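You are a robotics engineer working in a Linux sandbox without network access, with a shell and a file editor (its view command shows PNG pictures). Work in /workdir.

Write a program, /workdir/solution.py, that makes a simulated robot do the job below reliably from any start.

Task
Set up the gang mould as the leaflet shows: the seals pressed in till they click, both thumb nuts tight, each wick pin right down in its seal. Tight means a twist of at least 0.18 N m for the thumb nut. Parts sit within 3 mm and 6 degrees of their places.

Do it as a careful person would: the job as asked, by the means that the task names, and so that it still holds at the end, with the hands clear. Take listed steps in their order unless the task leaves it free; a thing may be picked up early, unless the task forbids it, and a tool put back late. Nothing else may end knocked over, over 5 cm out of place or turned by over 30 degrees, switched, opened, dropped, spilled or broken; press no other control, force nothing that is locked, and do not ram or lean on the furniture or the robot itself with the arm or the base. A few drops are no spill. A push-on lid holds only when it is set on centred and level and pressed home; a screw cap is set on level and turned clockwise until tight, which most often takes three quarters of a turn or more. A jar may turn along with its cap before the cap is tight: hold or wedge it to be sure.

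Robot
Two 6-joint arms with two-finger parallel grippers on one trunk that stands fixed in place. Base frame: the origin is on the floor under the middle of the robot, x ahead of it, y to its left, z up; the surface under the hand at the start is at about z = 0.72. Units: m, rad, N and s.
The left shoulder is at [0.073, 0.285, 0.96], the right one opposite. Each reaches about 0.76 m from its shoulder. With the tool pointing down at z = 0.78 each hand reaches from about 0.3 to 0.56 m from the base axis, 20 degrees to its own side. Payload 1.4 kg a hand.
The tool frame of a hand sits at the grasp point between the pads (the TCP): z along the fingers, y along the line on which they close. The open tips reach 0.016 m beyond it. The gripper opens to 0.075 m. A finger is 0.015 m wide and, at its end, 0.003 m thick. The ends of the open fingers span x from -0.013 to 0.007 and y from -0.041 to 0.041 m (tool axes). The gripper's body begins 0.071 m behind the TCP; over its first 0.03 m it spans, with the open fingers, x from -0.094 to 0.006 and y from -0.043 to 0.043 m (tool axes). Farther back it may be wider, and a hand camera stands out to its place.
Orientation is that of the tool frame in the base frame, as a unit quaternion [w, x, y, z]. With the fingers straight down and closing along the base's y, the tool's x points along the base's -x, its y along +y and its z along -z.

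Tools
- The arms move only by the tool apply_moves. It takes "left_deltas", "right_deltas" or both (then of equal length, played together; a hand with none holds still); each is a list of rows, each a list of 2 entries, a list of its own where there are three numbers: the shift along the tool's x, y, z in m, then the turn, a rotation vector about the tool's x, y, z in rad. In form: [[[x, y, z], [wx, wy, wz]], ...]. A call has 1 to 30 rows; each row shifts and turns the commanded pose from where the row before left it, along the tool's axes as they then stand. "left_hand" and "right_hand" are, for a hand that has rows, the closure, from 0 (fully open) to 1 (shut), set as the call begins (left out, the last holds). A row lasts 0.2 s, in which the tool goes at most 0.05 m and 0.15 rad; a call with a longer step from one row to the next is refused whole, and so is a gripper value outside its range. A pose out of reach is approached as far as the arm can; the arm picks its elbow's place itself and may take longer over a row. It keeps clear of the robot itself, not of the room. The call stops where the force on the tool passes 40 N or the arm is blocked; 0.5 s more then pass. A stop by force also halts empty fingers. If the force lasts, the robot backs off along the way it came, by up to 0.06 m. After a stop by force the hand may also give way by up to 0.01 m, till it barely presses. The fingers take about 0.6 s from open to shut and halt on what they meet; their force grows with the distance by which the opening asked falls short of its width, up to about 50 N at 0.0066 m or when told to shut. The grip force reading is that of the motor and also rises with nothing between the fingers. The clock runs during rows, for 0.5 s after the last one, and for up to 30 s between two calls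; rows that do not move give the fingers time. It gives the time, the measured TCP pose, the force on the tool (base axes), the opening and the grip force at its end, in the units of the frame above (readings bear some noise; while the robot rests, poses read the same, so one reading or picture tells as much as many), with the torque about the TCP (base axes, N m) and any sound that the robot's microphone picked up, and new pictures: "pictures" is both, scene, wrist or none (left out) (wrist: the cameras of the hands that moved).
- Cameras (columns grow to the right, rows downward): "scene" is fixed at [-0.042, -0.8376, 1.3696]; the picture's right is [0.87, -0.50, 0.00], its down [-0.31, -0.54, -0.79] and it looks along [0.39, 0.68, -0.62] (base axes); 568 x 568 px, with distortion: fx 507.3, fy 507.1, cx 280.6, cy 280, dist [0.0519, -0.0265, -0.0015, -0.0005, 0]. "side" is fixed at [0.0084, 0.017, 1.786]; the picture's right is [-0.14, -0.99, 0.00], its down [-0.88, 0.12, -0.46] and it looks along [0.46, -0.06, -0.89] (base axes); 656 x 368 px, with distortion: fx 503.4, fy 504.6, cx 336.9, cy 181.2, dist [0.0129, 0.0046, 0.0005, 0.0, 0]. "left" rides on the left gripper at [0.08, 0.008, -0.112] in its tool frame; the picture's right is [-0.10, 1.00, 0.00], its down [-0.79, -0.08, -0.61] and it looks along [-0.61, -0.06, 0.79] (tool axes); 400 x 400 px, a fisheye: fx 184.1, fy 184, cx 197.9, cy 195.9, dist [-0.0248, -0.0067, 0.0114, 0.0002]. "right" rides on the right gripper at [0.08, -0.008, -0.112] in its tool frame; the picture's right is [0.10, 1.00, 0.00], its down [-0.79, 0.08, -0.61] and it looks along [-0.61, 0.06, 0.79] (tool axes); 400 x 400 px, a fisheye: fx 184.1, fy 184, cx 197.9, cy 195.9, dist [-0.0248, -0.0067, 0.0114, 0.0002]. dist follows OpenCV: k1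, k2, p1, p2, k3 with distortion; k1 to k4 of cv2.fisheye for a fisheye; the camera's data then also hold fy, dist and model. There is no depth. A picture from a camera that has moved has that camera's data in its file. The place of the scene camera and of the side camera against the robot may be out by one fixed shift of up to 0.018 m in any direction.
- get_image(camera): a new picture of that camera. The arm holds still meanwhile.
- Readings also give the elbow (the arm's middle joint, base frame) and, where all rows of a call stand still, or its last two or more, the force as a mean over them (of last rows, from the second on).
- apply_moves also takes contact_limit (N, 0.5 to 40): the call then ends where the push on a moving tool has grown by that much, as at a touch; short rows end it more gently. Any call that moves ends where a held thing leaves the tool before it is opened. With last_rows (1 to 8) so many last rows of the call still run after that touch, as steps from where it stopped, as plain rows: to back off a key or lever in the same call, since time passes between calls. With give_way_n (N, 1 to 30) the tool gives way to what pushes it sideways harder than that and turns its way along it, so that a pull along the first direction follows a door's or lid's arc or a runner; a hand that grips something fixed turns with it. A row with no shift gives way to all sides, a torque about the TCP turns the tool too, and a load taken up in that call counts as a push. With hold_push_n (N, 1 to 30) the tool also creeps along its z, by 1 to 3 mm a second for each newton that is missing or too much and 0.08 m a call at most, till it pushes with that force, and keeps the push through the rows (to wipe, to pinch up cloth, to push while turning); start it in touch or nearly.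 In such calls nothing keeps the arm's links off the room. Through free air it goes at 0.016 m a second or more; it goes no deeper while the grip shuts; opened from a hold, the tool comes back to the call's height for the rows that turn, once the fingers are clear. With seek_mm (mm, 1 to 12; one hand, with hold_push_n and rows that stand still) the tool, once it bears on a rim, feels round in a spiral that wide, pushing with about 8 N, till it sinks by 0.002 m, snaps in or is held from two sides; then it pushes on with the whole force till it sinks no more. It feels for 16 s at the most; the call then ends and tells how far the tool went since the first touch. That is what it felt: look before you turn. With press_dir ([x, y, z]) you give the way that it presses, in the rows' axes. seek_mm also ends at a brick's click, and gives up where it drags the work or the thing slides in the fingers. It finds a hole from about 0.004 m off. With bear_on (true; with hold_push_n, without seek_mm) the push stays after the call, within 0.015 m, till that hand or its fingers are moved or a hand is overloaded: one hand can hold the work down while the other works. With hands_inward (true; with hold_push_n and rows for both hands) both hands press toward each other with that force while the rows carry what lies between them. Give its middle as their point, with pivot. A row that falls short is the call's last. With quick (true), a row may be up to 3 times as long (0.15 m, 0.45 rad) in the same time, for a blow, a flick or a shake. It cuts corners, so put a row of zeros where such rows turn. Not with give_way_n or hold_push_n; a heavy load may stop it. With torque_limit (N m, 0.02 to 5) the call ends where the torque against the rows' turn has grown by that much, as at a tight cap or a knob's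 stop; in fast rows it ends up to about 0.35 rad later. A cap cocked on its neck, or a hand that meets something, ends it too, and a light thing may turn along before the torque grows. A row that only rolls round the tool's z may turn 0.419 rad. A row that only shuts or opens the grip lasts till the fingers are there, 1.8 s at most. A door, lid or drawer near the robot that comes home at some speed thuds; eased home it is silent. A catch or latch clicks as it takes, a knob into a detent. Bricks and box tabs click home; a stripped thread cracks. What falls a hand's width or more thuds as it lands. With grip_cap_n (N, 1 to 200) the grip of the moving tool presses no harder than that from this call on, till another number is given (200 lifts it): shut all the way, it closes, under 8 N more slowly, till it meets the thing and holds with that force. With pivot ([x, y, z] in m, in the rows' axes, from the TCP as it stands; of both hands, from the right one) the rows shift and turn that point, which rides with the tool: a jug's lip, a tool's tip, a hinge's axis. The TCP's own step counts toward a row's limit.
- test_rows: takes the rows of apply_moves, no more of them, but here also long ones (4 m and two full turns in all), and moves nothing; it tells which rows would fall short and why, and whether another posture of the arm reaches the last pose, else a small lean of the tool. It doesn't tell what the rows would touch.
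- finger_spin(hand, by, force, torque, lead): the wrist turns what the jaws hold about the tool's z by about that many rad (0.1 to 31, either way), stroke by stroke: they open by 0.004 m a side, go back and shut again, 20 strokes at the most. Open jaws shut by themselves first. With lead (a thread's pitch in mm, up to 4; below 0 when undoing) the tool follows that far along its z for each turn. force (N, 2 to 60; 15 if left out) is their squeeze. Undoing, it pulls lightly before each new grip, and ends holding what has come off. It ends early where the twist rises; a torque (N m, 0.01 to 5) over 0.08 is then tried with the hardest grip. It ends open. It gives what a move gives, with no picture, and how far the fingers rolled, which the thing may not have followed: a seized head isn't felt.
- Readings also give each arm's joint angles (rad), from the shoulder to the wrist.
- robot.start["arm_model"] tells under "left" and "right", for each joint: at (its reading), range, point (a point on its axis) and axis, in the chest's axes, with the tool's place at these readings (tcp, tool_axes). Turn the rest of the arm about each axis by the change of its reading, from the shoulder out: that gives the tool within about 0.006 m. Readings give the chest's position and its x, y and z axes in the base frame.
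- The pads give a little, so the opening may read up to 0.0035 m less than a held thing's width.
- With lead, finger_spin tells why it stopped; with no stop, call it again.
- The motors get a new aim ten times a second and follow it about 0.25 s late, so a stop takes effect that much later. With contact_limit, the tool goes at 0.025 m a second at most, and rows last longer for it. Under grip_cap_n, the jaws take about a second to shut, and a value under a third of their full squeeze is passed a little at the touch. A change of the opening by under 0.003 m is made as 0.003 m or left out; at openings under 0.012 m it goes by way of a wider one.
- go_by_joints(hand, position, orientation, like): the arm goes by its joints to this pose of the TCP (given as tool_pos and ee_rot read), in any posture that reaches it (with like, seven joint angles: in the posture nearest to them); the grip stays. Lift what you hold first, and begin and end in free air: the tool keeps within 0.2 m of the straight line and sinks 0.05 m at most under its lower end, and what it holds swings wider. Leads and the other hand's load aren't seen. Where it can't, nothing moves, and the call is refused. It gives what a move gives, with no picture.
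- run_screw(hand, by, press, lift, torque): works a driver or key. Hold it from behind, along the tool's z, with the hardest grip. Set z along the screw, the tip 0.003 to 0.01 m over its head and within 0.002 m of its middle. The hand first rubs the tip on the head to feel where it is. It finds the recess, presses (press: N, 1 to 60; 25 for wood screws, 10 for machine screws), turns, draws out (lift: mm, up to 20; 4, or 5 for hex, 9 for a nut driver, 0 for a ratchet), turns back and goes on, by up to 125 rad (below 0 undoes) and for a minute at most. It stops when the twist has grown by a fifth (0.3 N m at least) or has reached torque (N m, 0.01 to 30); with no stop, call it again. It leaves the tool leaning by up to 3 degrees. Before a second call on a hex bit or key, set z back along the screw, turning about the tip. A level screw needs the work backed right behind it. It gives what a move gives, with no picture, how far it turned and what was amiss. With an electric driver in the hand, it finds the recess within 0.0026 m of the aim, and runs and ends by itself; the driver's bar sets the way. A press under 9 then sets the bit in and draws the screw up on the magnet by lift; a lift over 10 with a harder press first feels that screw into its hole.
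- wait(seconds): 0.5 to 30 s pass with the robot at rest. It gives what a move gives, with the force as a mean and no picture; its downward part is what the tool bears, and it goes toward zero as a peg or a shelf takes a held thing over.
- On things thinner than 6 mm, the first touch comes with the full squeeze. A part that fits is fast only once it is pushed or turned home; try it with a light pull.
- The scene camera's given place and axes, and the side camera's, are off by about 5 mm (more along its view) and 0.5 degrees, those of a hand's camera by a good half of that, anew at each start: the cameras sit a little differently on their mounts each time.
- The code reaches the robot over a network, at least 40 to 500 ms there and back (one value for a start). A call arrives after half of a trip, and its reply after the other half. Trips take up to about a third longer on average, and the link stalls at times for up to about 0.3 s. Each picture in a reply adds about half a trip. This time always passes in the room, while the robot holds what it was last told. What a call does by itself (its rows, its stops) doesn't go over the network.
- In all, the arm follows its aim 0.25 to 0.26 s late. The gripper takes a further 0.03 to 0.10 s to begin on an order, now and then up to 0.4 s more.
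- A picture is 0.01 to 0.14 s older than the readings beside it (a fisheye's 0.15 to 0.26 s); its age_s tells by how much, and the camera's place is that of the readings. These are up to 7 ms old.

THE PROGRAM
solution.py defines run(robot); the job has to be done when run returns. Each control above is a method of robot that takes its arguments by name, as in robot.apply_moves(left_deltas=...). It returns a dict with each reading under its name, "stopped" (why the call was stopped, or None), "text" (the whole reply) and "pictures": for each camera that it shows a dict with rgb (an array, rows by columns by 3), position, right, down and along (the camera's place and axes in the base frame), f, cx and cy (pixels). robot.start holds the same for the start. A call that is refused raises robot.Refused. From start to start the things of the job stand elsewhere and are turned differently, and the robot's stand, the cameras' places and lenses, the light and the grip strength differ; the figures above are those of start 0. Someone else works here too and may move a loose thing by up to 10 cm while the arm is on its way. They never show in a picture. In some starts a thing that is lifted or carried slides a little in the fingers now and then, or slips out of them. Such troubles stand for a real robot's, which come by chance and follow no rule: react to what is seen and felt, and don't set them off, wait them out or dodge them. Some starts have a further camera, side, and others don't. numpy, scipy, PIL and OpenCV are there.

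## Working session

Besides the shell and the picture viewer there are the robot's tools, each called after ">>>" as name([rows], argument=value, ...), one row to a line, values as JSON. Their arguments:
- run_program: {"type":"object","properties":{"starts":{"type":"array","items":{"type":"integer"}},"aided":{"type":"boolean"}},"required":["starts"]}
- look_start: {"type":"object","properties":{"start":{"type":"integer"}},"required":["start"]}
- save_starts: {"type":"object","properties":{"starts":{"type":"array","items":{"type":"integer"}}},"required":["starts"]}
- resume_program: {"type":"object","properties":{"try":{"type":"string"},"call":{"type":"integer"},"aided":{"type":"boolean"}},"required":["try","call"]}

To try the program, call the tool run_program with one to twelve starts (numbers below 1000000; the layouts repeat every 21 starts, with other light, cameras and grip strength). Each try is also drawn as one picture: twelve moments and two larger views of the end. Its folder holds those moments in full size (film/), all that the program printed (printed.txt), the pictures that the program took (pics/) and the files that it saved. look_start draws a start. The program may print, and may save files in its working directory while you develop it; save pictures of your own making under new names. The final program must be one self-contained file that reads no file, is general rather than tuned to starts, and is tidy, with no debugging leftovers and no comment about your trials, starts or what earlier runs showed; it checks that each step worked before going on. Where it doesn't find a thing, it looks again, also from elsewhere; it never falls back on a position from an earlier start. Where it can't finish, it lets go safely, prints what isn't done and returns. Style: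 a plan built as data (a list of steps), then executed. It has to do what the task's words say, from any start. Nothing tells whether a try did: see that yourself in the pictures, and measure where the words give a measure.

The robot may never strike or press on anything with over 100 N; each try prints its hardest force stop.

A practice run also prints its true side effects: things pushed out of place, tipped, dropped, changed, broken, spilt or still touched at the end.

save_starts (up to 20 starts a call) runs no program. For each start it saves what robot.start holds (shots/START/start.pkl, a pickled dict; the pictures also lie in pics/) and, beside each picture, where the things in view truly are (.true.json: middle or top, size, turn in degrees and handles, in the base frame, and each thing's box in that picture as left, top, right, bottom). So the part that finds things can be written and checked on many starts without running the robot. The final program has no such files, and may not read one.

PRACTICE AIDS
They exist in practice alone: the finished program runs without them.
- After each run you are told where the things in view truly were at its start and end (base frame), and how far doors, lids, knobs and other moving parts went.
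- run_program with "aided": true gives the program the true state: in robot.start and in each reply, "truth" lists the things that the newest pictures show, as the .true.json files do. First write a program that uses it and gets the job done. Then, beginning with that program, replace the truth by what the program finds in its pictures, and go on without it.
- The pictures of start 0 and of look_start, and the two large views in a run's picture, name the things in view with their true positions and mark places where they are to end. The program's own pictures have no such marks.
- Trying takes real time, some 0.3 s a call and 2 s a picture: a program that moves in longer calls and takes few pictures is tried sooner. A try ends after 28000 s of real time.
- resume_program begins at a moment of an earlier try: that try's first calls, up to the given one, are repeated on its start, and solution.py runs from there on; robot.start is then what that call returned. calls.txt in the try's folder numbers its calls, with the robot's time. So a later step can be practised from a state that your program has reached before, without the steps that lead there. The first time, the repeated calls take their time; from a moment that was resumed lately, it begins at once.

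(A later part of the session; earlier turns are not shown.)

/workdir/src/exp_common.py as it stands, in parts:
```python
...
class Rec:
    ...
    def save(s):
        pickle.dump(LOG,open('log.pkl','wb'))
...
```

>>> run_program(starts=[271,272,273,274,275,276,277,279,280,281,282,283])

```text
start 271: the program ran to its end; ended at 1301 s after 656 calls; force stops 0; side effects: none; picture: runs/049_start271/film.png
truly, at the start (base frame, m): mould tube middle [0.297, 0.158, 0.772], turned 76.0 degrees; centring cap middle [0.646, -0.4, 0.729], turned 166.0 degrees; wick pin middle [0.559, -0.366, 0.797], turned -90.0 degrees; mould tube middle [0.509, 0.103, 0.772], turned -60.0 degrees; centring cap middle [0.26, -0.309, 0.729], turned 61.0 degrees; wick pin middle [0.559, -0.412, 0.797], turned -90.0 degrees; mould tube middle [0.617, 0.15, 0.772], turned 51.0 degrees; centring cap middle [0.474, -0.486, 0.729], turned 137.0 degrees; wick pin middle [0.56, -0.457, 0.797], turned -90.0 degrees; mould tube middle [0.444, 0.26, 0.772], turned 129.0 degrees; centring cap middle [0.301, -0.557, 0.729], turned 24.0 degrees; wick pin middle [0.561, -0.504, 0.797], turned -90.0 degrees; clamp plate middle [0.34, -0.135, 0.736], turned -90.0 degrees; tip seal middle [0.267, 0.046, 0.729], turned -85.0 degrees; tip seal middle [0.354, 0.259, 0.729], turned 106.0 degrees; tip seal middle [0.381, 0.091, 0.729], turned -109.0 degrees
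truly, at the end (base frame, m): mould tube middle [0.474, -0.216, 0.792], turned 25.0 degrees; centring cap middle [0.474, -0.216, 0.846], turned -101.0 degrees; wick pin middle [0.473, -0.054, 0.808], turned -50.0 degrees; mould tube middle [0.474, -0.162, 0.792], turned -41.0 degrees; centring cap middle [0.473, -0.162, 0.846], turned 92.0 degrees; wick pin middle [0.473, -0.108, 0.808], turned -60.0 degrees; mould tube middle [0.474, -0.054, 0.792], turned 22.0 degrees; centring cap middle [0.473, -0.108, 0.846], turned -62.0 degrees; wick pin middle [0.474, -0.162, 0.808], turned -49.0 degrees; mould tube middle [0.474, -0.108, 0.792], turned 88.0 degrees; centring cap middle [0.473, -0.054, 0.846], turned 110.0 degrees; wick pin middle [0.474, -0.216, 0.808], turned -79.0 degrees; clamp plate middle [0.474, -0.135, 0.82], turned -90.0 degrees; tip seal middle [0.475, -0.162, 0.741], turned -135.0 degrees; tip seal middle [0.475, -0.108, 0.741], turned 125.0 degrees; tip seal middle [0.475, -0.216, 0.741], turned -107.0 degrees
Could not yet set cap 4 on its tube: the right hand cannot reach.
The mould is set up.

start 272: the program ran to its end; ended at 1456 s after 757 calls; force stops 0; side effects: none; picture: runs/049_start272/film.png
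truly, at the start (base frame, m): mould tube middle [0.24, -0.085, 0.772], turned 70.0 degrees; centring cap middle [0.31, -0.465, 0.729], turned 177.0 degrees; wick pin middle [0.559, -0.366, 0.797], turned -90.0 degrees; mould tube middle [0.402, 0.295, 0.772], turned -47.0 degrees; centring cap middle [0.391, -0.507, 0.729], turned -120.0 degrees; wick pin middle [0.559, -0.412, 0.797], turned -90.0 degrees; mould tube middle [0.494, 0.079, 0.772], turned 58.0 degrees; centring cap middle [0.325, -0.347, 0.729], turned -16.0 degrees; wick pin middle [0.56, -0.457, 0.797], turned -90.0 degrees; mould tube middle [0.463, 0.156, 0.772], turned 92.0 degrees; centring cap middle [0.504, -0.568, 0.729], turned 93.0 degrees; wick pin middle [0.561, -0.504, 0.797], turned -90.0 degrees; clamp plate middle [0.34, -0.135, 0.736], turned -90.0 degrees; tip seal middle [0.325, 0.107, 0.729], turned 0.0 degrees; tip seal middle [0.33, 0.277, 0.729], turned -114.0 degrees; tip seal middle [0.397, 0.094, 0.729], turned -78.0 degrees
truly, at the end (base frame, m): mould tube middle [0.474, -0.216, 0.792], turned 60.0 degrees; centring cap middle [0.474, -0.108, 0.846], turned -54.0 degrees; wick pin middle [0.475, -0.054, 0.808], turned -50.0 degrees; mould tube middle [0.474, -0.054, 0.792], turned -97.0 degrees; centring cap middle [0.475, -0.054, 0.846], turned -45.0 degrees; wick pin middle [0.474, -0.108, 0.808], turned -60.0 degrees; mould tube middle [0.474, -0.162, 0.792], turned 68.0 degrees; centring cap middle [0.475, -0.162, 0.846], turned -22.0 degrees; wick pin middle [0.475, -0.162, 0.808], turned -79.0 degrees; mould tube middle [0.474, -0.108, 0.792], turned 61.0 degrees; centring cap middle [0.474, -0.216, 0.846], turned 95.0 degrees; wick pin middle [0.474,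 -0.216, 0.808], turned -80.0 degrees; clamp plate middle [0.474, -0.135, 0.82], turned -90.0 degrees; tip seal middle [0.475, -0.216, 0.741], turned 32.0 degrees; tip seal middle [0.475, -0.054, 0.741], turned -114.0 degrees; tip seal middle [0.475, -0.162, 0.741], turned -119.0 degrees
Could not yet screw thumb nut 2 tight: the fingers miss the nut.
Could not yet push wick pin 3 down into its seal: the pin is not where it was.
Could not yet push wick pin 3 down into its seal: the pin is not where it was.
The mould is set up.

start 273: the program ran to its end; ended at 1294 s after 650 calls; force stops 0; side effects: none; picture: runs/049_start273/film.png
truly, at the start (base frame, m): mould tube middle [0.263, -0.019, 0.772], turned -95.0 degrees; centring cap middle [0.556, -0.224, 0.729], turned -9.0 degrees; wick pin middle [0.559, -0.316, 0.797], turned -90.0 degrees; mould tube middle [0.464, 0.217, 0.772], turned 19.0 degrees; centring cap middle [0.341, -0.332, 0.729], turned 80.0 degrees; wick pin middle [0.559, -0.362, 0.797], turned -90.0 degrees; mould tube middle [0.627, 0.21, 0.772], turned 52.0 degrees; centring cap middle [0.418, -0.318, 0.729], turned -104.0 degrees; wick pin middle [0.56, -0.407, 0.797], turned -90.0 degrees; mould tube middle [0.516, 0.334, 0.772], turned 174.0 degrees; centring cap middle [0.355, -0.55, 0.729], turned 24.0 degrees; wick pin middle [0.561, -0.454, 0.797], turned -90.0 degrees; clamp plate middle [0.34, -0.085, 0.736], turned -90.0 degrees; tip seal middle [0.292, 0.127, 0.729], turned -106.0 degrees; tip seal middle [0.298, 0.261, 0.729], turned -115.0 degrees; tip seal middle [0.376, 0.136, 0.729], turned -97.0 degrees
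truly, at the end (base frame, m): mould tube middle [0.474, -0.166, 0.792], turned -115.0 degrees; centring cap middle [0.473, -0.166, 0.846], turned -112.0 degrees; wick pin middle [0.474, -0.004, 0.808], turned -42.0 degrees; mould tube middle [0.474, -0.112, 0.792], turned -22.0 degrees; centring cap middle [0.473, -0.058, 0.846], turned 172.0 degrees; wick pin middle [0.473, -0.058, 0.808], turned -52.0 degrees; mould tube middle [0.474, -0.004, 0.792], turned 7.0 degrees; centring cap middle [0.473, -0.112, 0.846], turned -27.0 degrees; wick pin middle [0.474, -0.112, 0.808], turned -52.0 degrees; mould tube middle [0.474, -0.058, 0.792], turned 112.0 degrees; centring cap middle [0.474, -0.004, 0.846], turned 105.0 degrees; wick pin middle [0.474, -0.166, 0.808], turned -52.0 degrees; clamp plate middle [0.474, -0.086, 0.82], turned -90.0 degrees; tip seal middle [0.475, -0.166, 0.741], turned -105.0 degrees; tip seal middle [0.475, -0.058, 0.741], turned -94.0 degrees; tip seal middle [0.475, -0.112, 0.741], turned -126.0 degrees
The mould is set up.

start 274: the program ran to its end; ended at 1634 s after 750 calls; force stops 0; side effects: none; picture: runs/049_start274/film.png
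truly, at the start (base frame, m): mould tube middle [0.413, 0.264, 0.772], turned -55.0 degrees; centring cap middle [0.586, -0.282, 0.729], turned 101.0 degrees; wick pin middle [0.509, -0.216, 0.797], turned -90.0 degrees; mould tube middle [0.399, 0.441, 0.772], turned -148.0 degrees; centring cap middle [0.25, -0.288, 0.729], turned 110.0 degrees; wick pin middle [0.509, -0.262, 0.797], turned -90.0 degrees; mould tube middle [0.562, 0.31, 0.772], turned -7.0 degrees; centring cap middle [0.294, -0.377, 0.729], turned 172.0 degrees; wick pin middle [0.51, -0.307, 0.797], turned -90.0 degrees; mould tube middle [0.649, 0.331, 0.772], turned 164.0 degrees; centring cap middle [0.509, -0.067, 0.729], turned 101.0 degrees; wick pin middle [0.511, -0.354, 0.797], turned -90.0 degrees; clamp plate middle [0.29, 0.015, 0.736], turned -90.0 degrees; tip seal middle [0.228, 0.292, 0.729], turned -25.0 degrees; tip seal middle [0.241, 0.425, 0.729], turned 43.0 degrees; tip seal middle [0.337, 0.209, 0.729], turned -93.0 degrees
truly, at the end (base frame, m): mould tube middle [0.425, -0.066, 0.792], turned -95.0 degrees; centring cap middle [0.425, -0.067, 0.846], turned -135.0 degrees; wick pin middle [0.425, -0.067, 0.808], turned -71.0 degrees; mould tube middle [0.425, -0.012, 0.792], turned 122.0 degrees; centring cap middle [0.426, -0.012, 0.846], turned 100.0 degrees; wick pin middle [0.424, 0.041, 0.808], turned -52.0 degrees; mould tube middle [0.425, 0.042, 0.792], turned -81.0 degrees; centring cap middle [0.424, 0.041, 0.846], turned -51.0 degrees; wick pin middle [0.426, -0.012, 0.808], turned -41.0 degrees; mould tube middle [0.425, 0.096, 0.792], turned 116.0 degrees; centring cap middle [0.425, 0.096, 0.846], turned 126.0 degrees; wick pin middle [0.425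, 0.096, 0.808], turned -32.0 degrees; clamp plate middle [0.425, 0.014, 0.82], turned -90.0 degrees; tip seal middle [0.425, 0.096, 0.741], turned -135.0 degrees; tip seal middle [0.425, -0.066, 0.741], turned 44.0 degrees; thumb nut middle [0.425, 0.155, 0.834], turned -112.0 degrees
Could not yet bring out the parts that stand behind the mould: the cap is not where it was.
Could not yet lay the clamp plate over the tubes: the plate sticks on its way down.
Could not yet lay the clamp plate over the tubes: the plate sticks on its way down.
The mould is set up.

start 275: the program ran to its end; ended at 1440 s after 677 calls; force stops 0; side effects: none; picture: runs/049_start275/film.png
truly, at the start (base frame, m): mould tube middle [0.487, 0.451, 0.772], turned -102.0 degrees; centring cap middle [0.321, -0.049, 0.729], turned 83.0 degrees; wick pin middle [0.609, -0.216, 0.797], turned -90.0 degrees; mould tube middle [0.622, 0.249, 0.772], turned 61.0 degrees; centring cap middle [0.387, -0.374, 0.729], turned 105.0 degrees; wick pin middle [0.609, -0.262, 0.797], turned -90.0 degrees; mould tube middle [0.34, 0.42, 0.772], turned -29.0 degrees; centring cap middle [0.382, -0.197, 0.729], turned -160.0 degrees; wick pin middle [0.61, -0.307, 0.797], turned -90.0 degrees; mould tube middle [0.63, 0.389, 0.772], turned -48.0 degrees; centring cap middle [0.536, -0.41, 0.729], turned -87.0 degrees; wick pin middle [0.611, -0.354, 0.797], turned -90.0 degrees; clamp plate middle [0.39, 0.015, 0.736], turned -90.0 degrees; tip seal middle [0.32, 0.188, 0.729], turned -23.0 degrees; tip seal middle [0.328, 0.274, 0.729], turned -129.0 degrees; tip seal middle [0.524, 0.249, 0.729], turned -99.0 degrees
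truly, at the end (base frame, m): mould tube middle [0.524, -0.066, 0.792], turned 178.0 degrees; centring cap middle [0.525, 0.097, 0.846], turned 112.0 degrees; wick pin middle [0.524, -0.066, 0.808], turned -63.0 degrees; mould tube middle [0.525, 0.042, 0.792], turned 20.0 degrees; centring cap middle [0.525, 0.042, 0.846], turned -178.0 degrees; wick pin middle [0.524, -0.011, 0.808], turned -63.0 degrees; mould tube middle [0.525, -0.011, 0.792], turned -116.0 degrees; centring cap middle [0.523, -0.011, 0.846], turned -146.0 degrees; wick pin middle [0.525, 0.042, 0.808], turned -54.0 degrees; mould tube middle [0.525, 0.096, 0.792], turned -110.0 degrees; centring cap middle [0.523, -0.066, 0.846], turned -1.0 degrees; wick pin middle [0.525, 0.096, 0.808], turned -53.0 degrees; clamp plate middle [0.525, 0.016, 0.82], turned -90.0 degrees; tip seal middle [0.525, -0.012, 0.741], turned -54.0 degrees; tip seal middle [0.525, 0.096, 0.741], turned 109.0 degrees; tip seal middle [0.525, 0.042, 0.741], turned -122.0 degrees
Could not yet screw thumb nut 2 tight: the nut is not where it was.
The mould is set up.

start 276: the program ran to its end; ended at 1437 s after 657 calls; force stops 0; side effects: none; picture: runs/049_start276/film.png
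truly, at the start (base frame, m): mould tube middle [0.255, -0.058, 0.772], turned 13.0 degrees; centring cap middle [0.264, -0.21, 0.729], turned -34.0 degrees; wick pin middle [0.559, -0.216, 0.797], turned -90.0 degrees; mould tube middle [0.671, 0.365, 0.772], turned -179.0 degrees; centring cap middle [0.341, -0.368, 0.729], turned -101.0 degrees; wick pin middle [0.559, -0.262, 0.797], turned -90.0 degrees; mould tube middle [0.323, 0.431, 0.772], turned -46.0 degrees; centring cap middle [0.386, -0.196, 0.729], turned 65.0 degrees; wick pin middle [0.56, -0.307, 0.797], turned -90.0 degrees; mould tube middle [0.503, 0.385, 0.772], turned 27.0 degrees; centring cap middle [0.415, -0.327, 0.729], turned -86.0 degrees; wick pin middle [0.561, -0.354, 0.797], turned -90.0 degrees; clamp plate middle [0.34, 0.015, 0.736], turned -90.0 degrees; tip seal middle [0.293, 0.241, 0.729], turned -114.0 degrees; tip seal middle [0.29, 0.357, 0.729], turned -66.0 degrees; tip seal middle [0.471, 0.303, 0.729], turned -99.0 degrees
truly, at the end (base frame, m): mould tube middle [0.475, -0.066, 0.792], turned 14.0 degrees; centring cap middle [0.477, 0.096, 0.846], turned -2.0 degrees; wick pin middle [0.475, -0.067, 0.808], turned -72.0 degrees; mould tube middle [0.475, 0.096, 0.792], turned 118.0 degrees; centring cap middle [0.476, -0.013, 0.846], turned -1.0 degrees; wick pin middle [0.476, 0.041, 0.808], turned -53.0 degrees; mould tube middle [0.475, 0.041, 0.792], turned -7.0 degrees; centring cap middle [0.475, -0.067, 0.846], turned 164.0 degrees; wick pin middle [0.476, -0.012, 0.808], turned -52.0 degrees; mould tube middle [0.475, -0.013, 0.792], turned -44.0 degrees; centring cap middle [0.476, 0.041, 0.846], turned -25.0 degrees; wick pin middle [0.476, 0.096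, 0.808], turned -41.0 degrees; clamp plate middle [0.475, 0.015, 0.82], turned -90.0 degrees; tip seal middle [0.475, 0.042, 0.741], turned -95.0 degrees; tip seal middle [0.475, 0.096, 0.741], turned -35.0 degrees; tip seal middle [0.475, -0.066, 0.741], turned 177.0 degrees
Could not yet bring out the parts that stand behind the mould: the nut is not where it was.
The mould is set up.

start 277: the program ran to its end; ended at 1533 s after 727 calls; force stops 0; side effects: none; picture: runs/049_start277/film.png
truly, at the start (base frame, m): mould tube middle [0.516, 0.188, 0.772], turned -53.0 degrees; centring cap middle [0.369, -0.335, 0.729], turned -173.0 degrees; wick pin middle [0.609, -0.266, 0.797], turned -90.0 degrees; mould tube middle [0.532, 0.356, 0.772], turned -93.0 degrees; centring cap middle [0.332, -0.263, 0.729], turned 112.0 degrees; wick pin middle [0.609, -0.312, 0.797], turned -90.0 degrees; mould tube middle [0.607, 0.281, 0.772], turned 161.0 degrees; centring cap middle [0.394, -0.408, 0.729], turned 91.0 degrees; wick pin middle [0.61, -0.357, 0.797], turned -90.0 degrees; mould tube middle [0.524, 0.269, 0.772], turned 43.0 degrees; centring cap middle [0.708, -0.3, 0.729], turned -41.0 degrees; wick pin middle [0.611, -0.404, 0.797], turned -90.0 degrees; clamp plate middle [0.39, -0.035, 0.736], turned -90.0 degrees; tip seal middle [0.341, 0.218, 0.729], turned -58.0 degrees; tip seal middle [0.397, 0.346, 0.729], turned 10.0 degrees; tip seal middle [0.407, 0.174, 0.729], turned 91.0 degrees
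truly, at the end (base frame, m): mould tube middle [0.524, -0.062, 0.792], turned -84.0 degrees; centring cap middle [0.525, -0.008, 0.846], turned -93.0 degrees; wick pin middle [0.525, 0.047, 0.808], turned -51.0 degrees; mould tube middle [0.524, -0.116, 0.792], turned -143.0 degrees; centring cap middle [0.524, -0.061, 0.846], turned 113.0 degrees; wick pin middle [0.525, -0.008, 0.808], turned -61.0 degrees; mould tube middle [0.524, 0.046, 0.792], turned 110.0 degrees; centring cap middle [0.525, 0.047, 0.846], turned -130.0 degrees; wick pin middle [0.524, -0.062, 0.808], turned -51.0 degrees; mould tube middle [0.525, -0.008, 0.792], turned -23.0 degrees; centring cap middle [0.523, -0.116, 0.846], turned 36.0 degrees; wick pin middle [0.523, -0.116, 0.808], turned -60.0 degrees; clamp plate middle [0.525, -0.034, 0.82], turned -90.0 degrees; tip seal middle [0.525, 0.046, 0.741], turned 174.0 degrees; tip seal middle [0.525, -0.008, 0.741], turned -30.0 degrees; tip seal middle [0.525, -0.116, 0.741], turned -14.0 degrees
Could not yet stand tube 2 on its seal: the left arm stopped: stopped in row 5 (left hand): the held thing left the tool; the commanded pose is now the measured one.
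The mould is set up.

start 279: the program ran to its end; ended at 1314 s after 677 calls; force stops 0; side effects: none; picture: runs/049_start279/film.png
truly, at the start (base frame, m): mould tube middle [0.525, 0.241, 0.772], turned 93.0 degrees; centring cap middle [0.329, -0.359, 0.729], turned -65.0 degrees; wick pin middle [0.559, -0.216, 0.797], turned -90.0 degrees; mould tube middle [0.524, 0.321, 0.772], turned -110.0 degrees; centring cap middle [0.318, -0.236, 0.729], turned 54.0 degrees; wick pin middle [0.559, -0.262, 0.797], turned -90.0 degrees; mould tube middle [0.259, 0.102, 0.772], turned -44.0 degrees; centring cap middle [0.734, -0.274, 0.729], turned 19.0 degrees; wick pin middle [0.56, -0.307, 0.797], turned -90.0 degrees; mould tube middle [0.298, 0.386, 0.772], turned -60.0 degrees; centring cap middle [0.272, -0.042, 0.729], turned 3.0 degrees; wick pin middle [0.561, -0.354, 0.797], turned -90.0 degrees; clamp plate middle [0.34, 0.015, 0.736], turned -90.0 degrees; tip seal middle [0.295, 0.245, 0.729], turned -111.0 degrees; tip seal middle [0.38, 0.368, 0.729], turned -90.0 degrees; tip seal middle [0.369, 0.241, 0.729], turned 173.0 degrees
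truly, at the end (base frame, m): mould tube middle [0.475, 0.042, 0.792], turned 45.0 degrees; centring cap middle [0.476, -0.012, 0.846], turned 40.0 degrees; wick pin middle [0.475, -0.066, 0.808], turned -72.0 degrees; mould tube middle [0.475, -0.012, 0.792], turned -170.0 degrees; centring cap middle [0.476, 0.042, 0.846], turned 45.0 degrees; wick pin middle [0.476, 0.042, 0.808], turned -53.0 degrees; mould tube middle [0.474, -0.066, 0.792], turned -43.0 degrees; centring cap middle [0.475, -0.066, 0.846], turned 104.0 degrees; wick pin middle [0.476, -0.012, 0.808], turned -53.0 degrees; mould tube middle [0.475, 0.096, 0.792], turned -161.0 degrees; centring cap middle [0.475, 0.097, 0.846], turned 36.0 degrees; wick pin middle [0.475, 0.097, 0.808], turned -39.0 degrees; clamp plate middle [0.474, 0.015, 0.82], turned -90.0 degrees; tip seal middle [0.475, 0.096, 0.741], turned -109.0 degrees; tip seal middle [0.475, 0.042, 0.741], turned -148.0 degrees; tip seal middle [0.475, -0.012, 0.741], turned 155.0 degrees
The mould is set up.

start 280: the program ran to its end; ended at 1927 s after 941 calls; force stops 3, the hardest at 42 N; side effects: none; picture: runs/049_start280/film.png
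truly, at the start (base frame, m): mould tube middle [0.338, 0.165, 0.772], turned -9.0 degrees; centring cap middle [0.693, -0.425, 0.729], turned -2.0 degrees; wick pin middle [0.559, -0.366, 0.797], turned -90.0 degrees; mould tube middle [0.515, 0.102, 0.772], turned 178.0 degrees; centring cap middle [0.29, -0.46, 0.729], turned -66.0 degrees; wick pin middle [0.559, -0.412, 0.797], turned -90.0 degrees; mould tube middle [0.512, 0.204, 0.772], turned 42.0 degrees; centring cap middle [0.403, -0.399, 0.729], turned 177.0 degrees; wick pin middle [0.56, -0.457, 0.797], turned -90.0 degrees; mould tube middle [0.734, 0.166, 0.772], turned 91.0 degrees; centring cap middle [0.441, -0.541, 0.729], turned 176.0 degrees; wick pin middle [0.561, -0.504, 0.797], turned -90.0 degrees; clamp plate middle [0.34, -0.135, 0.736], turned -90.0 degrees; tip seal middle [0.295, 0.098, 0.729], turned -22.0 degrees; tip seal middle [0.399, 0.318, 0.729], turned -179.0 degrees; tip seal middle [0.416, 0.116, 0.729], turned -78.0 degrees
truly, at the end (base frame, m): mould tube middle [0.475, -0.215, 0.792], turned -31.0 degrees; centring cap middle [0.475, -0.216, 0.846], turned 93.0 degrees; wick pin middle [0.476, -0.054, 0.808], turned -63.0 degrees; mould tube middle [0.474, -0.162, 0.792], turned -154.0 degrees; centring cap middle [0.475, -0.109, 0.846], turned 63.0 degrees; wick pin middle [0.474, -0.109, 0.808], turned -53.0 degrees; mould tube middle [0.475, -0.108, 0.792], turned -22.0 degrees; centring cap middle [0.476, -0.054, 0.846], turned -132.0 degrees; wick pin middle [0.475, -0.162, 0.808], turned -43.0 degrees; mould tube middle [0.475, -0.054, 0.792], turned 82.0 degrees; centring cap middle [0.475, -0.162, 0.846], turned -67.0 degrees; wick pin middle [0.475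, -0.216, 0.808], turned -72.0 degrees; clamp plate middle [0.475, -0.135, 0.82], turned -90.0 degrees; tip seal middle [0.475, -0.216, 0.741], turned 56.0 degrees; tip seal middle [0.475, -0.162, 0.741], turned 94.0 degrees; tip seal middle [0.475, -0.108, 0.741], turned -40.0 degrees
Could not yet press seal 2 in till it clicks: the seal is not where it was.
Could not yet press seal 2 in till it clicks: the left arm stopped: stopped in row 1 (left hand): the force on the tool passed its limit at 41 N (the readings are from after the stop); the commanded pose is now the measured one.
Could not yet press seal 2 in till it clicks: the left arm stopped: stopped in row 1 (left hand): the force on the tool passed its limit at 42 N (the readings are from after the stop); the commanded pose is now the measured one.
Could not yet press seal 3 in till it clicks: the left arm stopped: stopped in row 5 (left hand): the force on the tool passed its limit at 40 N (the readings are from after the stop); the commanded pose is now the measured one.
Could not yet stand tube 4 on its seal: the left arm stopped: stopped in row 5 (left hand): the held thing left the tool; the commanded pose is now the measured one.
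Could not yet set cap 4 on its tube: the cap is not where it was.
Could not yet set cap 4 on its tube: the cap is not where it was.
The mould is set up.

start 281: the program ran to its end; ended at 1335 s after 682 calls; force stops 0; side effects: none; picture: runs/049_start281/film.png
truly, at the start (base frame, m): mould tube middle [0.254, 0.34, 0.772], turned 81.0 degrees; centring cap middle [0.424, -0.366, 0.729], turned -134.0 degrees; wick pin middle [0.559, -0.166, 0.797], turned -90.0 degrees; mould tube middle [0.64, 0.406, 0.772], turned -3.0 degrees; centring cap middle [0.432, -0.232, 0.729], turned -52.0 degrees; wick pin middle [0.559, -0.212, 0.797], turned -90.0 degrees; mould tube middle [0.505, 0.311, 0.772], turned -58.0 degrees; centring cap middle [0.339, -0.35, 0.729], turned -3.0 degrees; wick pin middle [0.56, -0.257, 0.797], turned -90.0 degrees; mould tube middle [0.327, 0.442, 0.772], turned -97.0 degrees; centring cap middle [0.324, -0.197, 0.729], turned 9.0 degrees; wick pin middle [0.561, -0.304, 0.797], turned -90.0 degrees; clamp plate middle [0.34, 0.065, 0.736], turned -90.0 degrees; tip seal middle [0.415, 0.295, 0.729], turned -69.0 degrees; tip seal middle [0.337, 0.328, 0.729], turned -62.0 degrees; tip seal middle [0.401, 0.224, 0.729], turned 2.0 degrees
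truly, at the end (base frame, m): mould tube middle [0.475, 0.092, 0.792], turned 23.0 degrees; centring cap middle [0.476, 0.039, 0.846], turned -75.0 degrees; wick pin middle [0.475, -0.015, 0.808], turned -71.0 degrees; mould tube middle [0.475, 0.146, 0.792], turned -63.0 degrees; centring cap middle [0.476, 0.093, 0.846], turned -9.0 degrees; wick pin middle [0.476, 0.038, 0.808], turned -62.0 degrees; mould tube middle [0.475, -0.015, 0.792], turned -98.0 degrees; centring cap middle [0.475, -0.015, 0.846], turned 86.0 degrees; wick pin middle [0.475, 0.093, 0.808], turned -52.0 degrees; mould tube middle [0.475, 0.038, 0.792], turned 164.0 degrees; centring cap middle [0.475, 0.147, 0.846], turned 29.0 degrees; wick pin middle [0.475, 0.147, 0.808], turned -42.0 degrees; clamp plate middle [0.475, 0.065, 0.82], turned -90.0 degrees; tip seal middle [0.475, 0.092, 0.741], turned 168.0 degrees; tip seal middle [0.475, 0.038, 0.741], turned -123.0 degrees; tip seal middle [0.475, 0.146, 0.741], turned -126.0 degrees
The mould is set up.

start 282: the program ran to its end; ended at 1360 s after 655 calls; force stops 0; side effects: none; picture: runs/049_start282/film.png
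truly, at the start (base frame, m): mould tube middle [0.404, 0.394, 0.772], turned 115.0 degrees; centring cap middle [0.636, -0.354, 0.729], turned 35.0 degrees; wick pin middle [0.559, -0.266, 0.797], turned -90.0 degrees; mould tube middle [0.335, 0.217, 0.772], turned -16.0 degrees; centring cap middle [0.486, -0.396, 0.729], turned -82.0 degrees; wick pin middle [0.559, -0.312, 0.797], turned -90.0 degrees; mould tube middle [0.5, 0.3, 0.772], turned -168.0 degrees; centring cap middle [0.263, -0.065, 0.729], turned -88.0 degrees; wick pin middle [0.56, -0.357, 0.797], turned -90.0 degrees; mould tube middle [0.689, 0.257, 0.772], turned 151.0 degrees; centring cap middle [0.402, -0.477, 0.729], turned 43.0 degrees; wick pin middle [0.561, -0.404, 0.797], turned -90.0 degrees; clamp plate middle [0.34, -0.035, 0.736], turned -90.0 degrees; tip seal middle [0.266, 0.09, 0.729], turned -69.0 degrees; tip seal middle [0.306, 0.341, 0.729], turned 119.0 degrees; tip seal middle [0.468, 0.211, 0.729], turned -86.0 degrees
truly, at the end (base frame, m): mould tube middle [0.475, -0.063, 0.792], turned 57.0 degrees; centring cap middle [0.476, -0.116, 0.846], turned 121.0 degrees; wick pin middle [0.475, -0.009, 0.808], turned -68.0 degrees; mould tube middle [0.475, -0.117, 0.792], turned -54.0 degrees; centring cap middle [0.477, -0.062, 0.846], turned 57.0 degrees; wick pin middle [0.475, 0.045, 0.808], turned -52.0 degrees; mould tube middle [0.475, -0.008, 0.792], turned 134.0 degrees; centring cap middle [0.475, 0.045, 0.846], turned -57.0 degrees; wick pin middle [0.476, -0.062, 0.808], turned -52.0 degrees; mould tube middle [0.475, 0.046, 0.792], turned 93.0 degrees; centring cap middle [0.475, -0.009, 0.846], turned 114.0 degrees; wick pin middle [0.476, -0.116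, 0.808], turned -61.0 degrees; clamp plate middle [0.475, -0.035, 0.82], turned -90.0 degrees; tip seal middle [0.475, -0.116, 0.741], turned -86.0 degrees; tip seal middle [0.475, -0.062, 0.741], turned 35.0 degrees; tip seal middle [0.475, -0.008, 0.741], turned -91.0 degrees
The mould is set up.

start 283: the program ran to its end; ended at 1751 s after 843 calls; force stops 0; side effects: none; picture: runs/049_start283/film.png
truly, at the start (base frame, m): mould tube middle [0.354, -0.032, 0.772], turned 93.0 degrees; centring cap middle [0.465, -0.401, 0.729], turned 177.0 degrees; wick pin middle [0.659, -0.316, 0.797], turned -90.0 degrees; mould tube middle [0.529, 0.338, 0.772], turned 36.0 degrees; centring cap middle [0.354, -0.102, 0.729], turned -27.0 degrees; wick pin middle [0.659, -0.362, 0.797], turned -90.0 degrees; mould tube middle [0.647, 0.321, 0.772], turned -2.0 degrees; centring cap middle [0.466, -0.313, 0.729], turned 128.0 degrees; wick pin middle [0.66, -0.407, 0.797], turned -90.0 degrees; mould tube middle [0.637, 0.155, 0.772], turned -143.0 degrees; centring cap middle [0.446, -0.518, 0.729], turned -41.0 degrees; wick pin middle [0.661, -0.454, 0.797], turned -90.0 degrees; clamp plate middle [0.44, -0.085, 0.736], turned -90.0 degrees; tip seal middle [0.406, 0.118, 0.729], turned -67.0 degrees; tip seal middle [0.386, 0.276, 0.729], turned -130.0 degrees; tip seal middle [0.507, 0.154, 0.729], turned -84.0 degrees
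truly, at the end (base frame, m): mould tube middle [0.575, -0.166, 0.792], turned 62.0 degrees; centring cap middle [0.576, -0.112, 0.846], turned -93.0 degrees; wick pin middle [0.576, -0.003, 0.808], turned -62.0 degrees; mould tube middle [0.575, -0.112, 0.792], turned -3.0 degrees; centring cap middle [0.576, -0.003, 0.845], turned 6.0 degrees; wick pin middle [0.576, -0.058, 0.808], turned -52.0 degrees; mould tube middle [0.575, -0.058, 0.792], turned -32.0 degrees; centring cap middle [0.575, -0.165, 0.846], turned -178.0 degrees; wick pin middle [0.576, -0.112, 0.808], turned -73.0 degrees; mould tube middle [0.575, -0.004, 0.792], turned -174.0 degrees; centring cap middle [0.576, -0.057, 0.846], turned 34.0 degrees; wick pin middle [0.576, -0.165, 0.808], turned -73.0 degrees; clamp plate middle [0.575, -0.085, 0.82], turned -90.0 degrees; tip seal middle [0.575, -0.166, 0.741], turned -45.0 degrees; tip seal middle [0.575, -0.004, 0.741], turned -94.0 degrees; tip seal middle [0.575, -0.112, 0.741], turned 85.0 degrees
Could not yet press seal 2 in till it clicks: the seal is not where it was.
Could not yet press seal 2 in till it clicks: the right arm stopped: stopped in row 13 (right hand): the held thing left the tool; the commanded pose is now the measured one.
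Could not yet press seal 2 in till it clicks: the seal is not at its place.
Could not yet press seal 2 in till it clicks: something is in the way of the seal.
The mould is set up.
```

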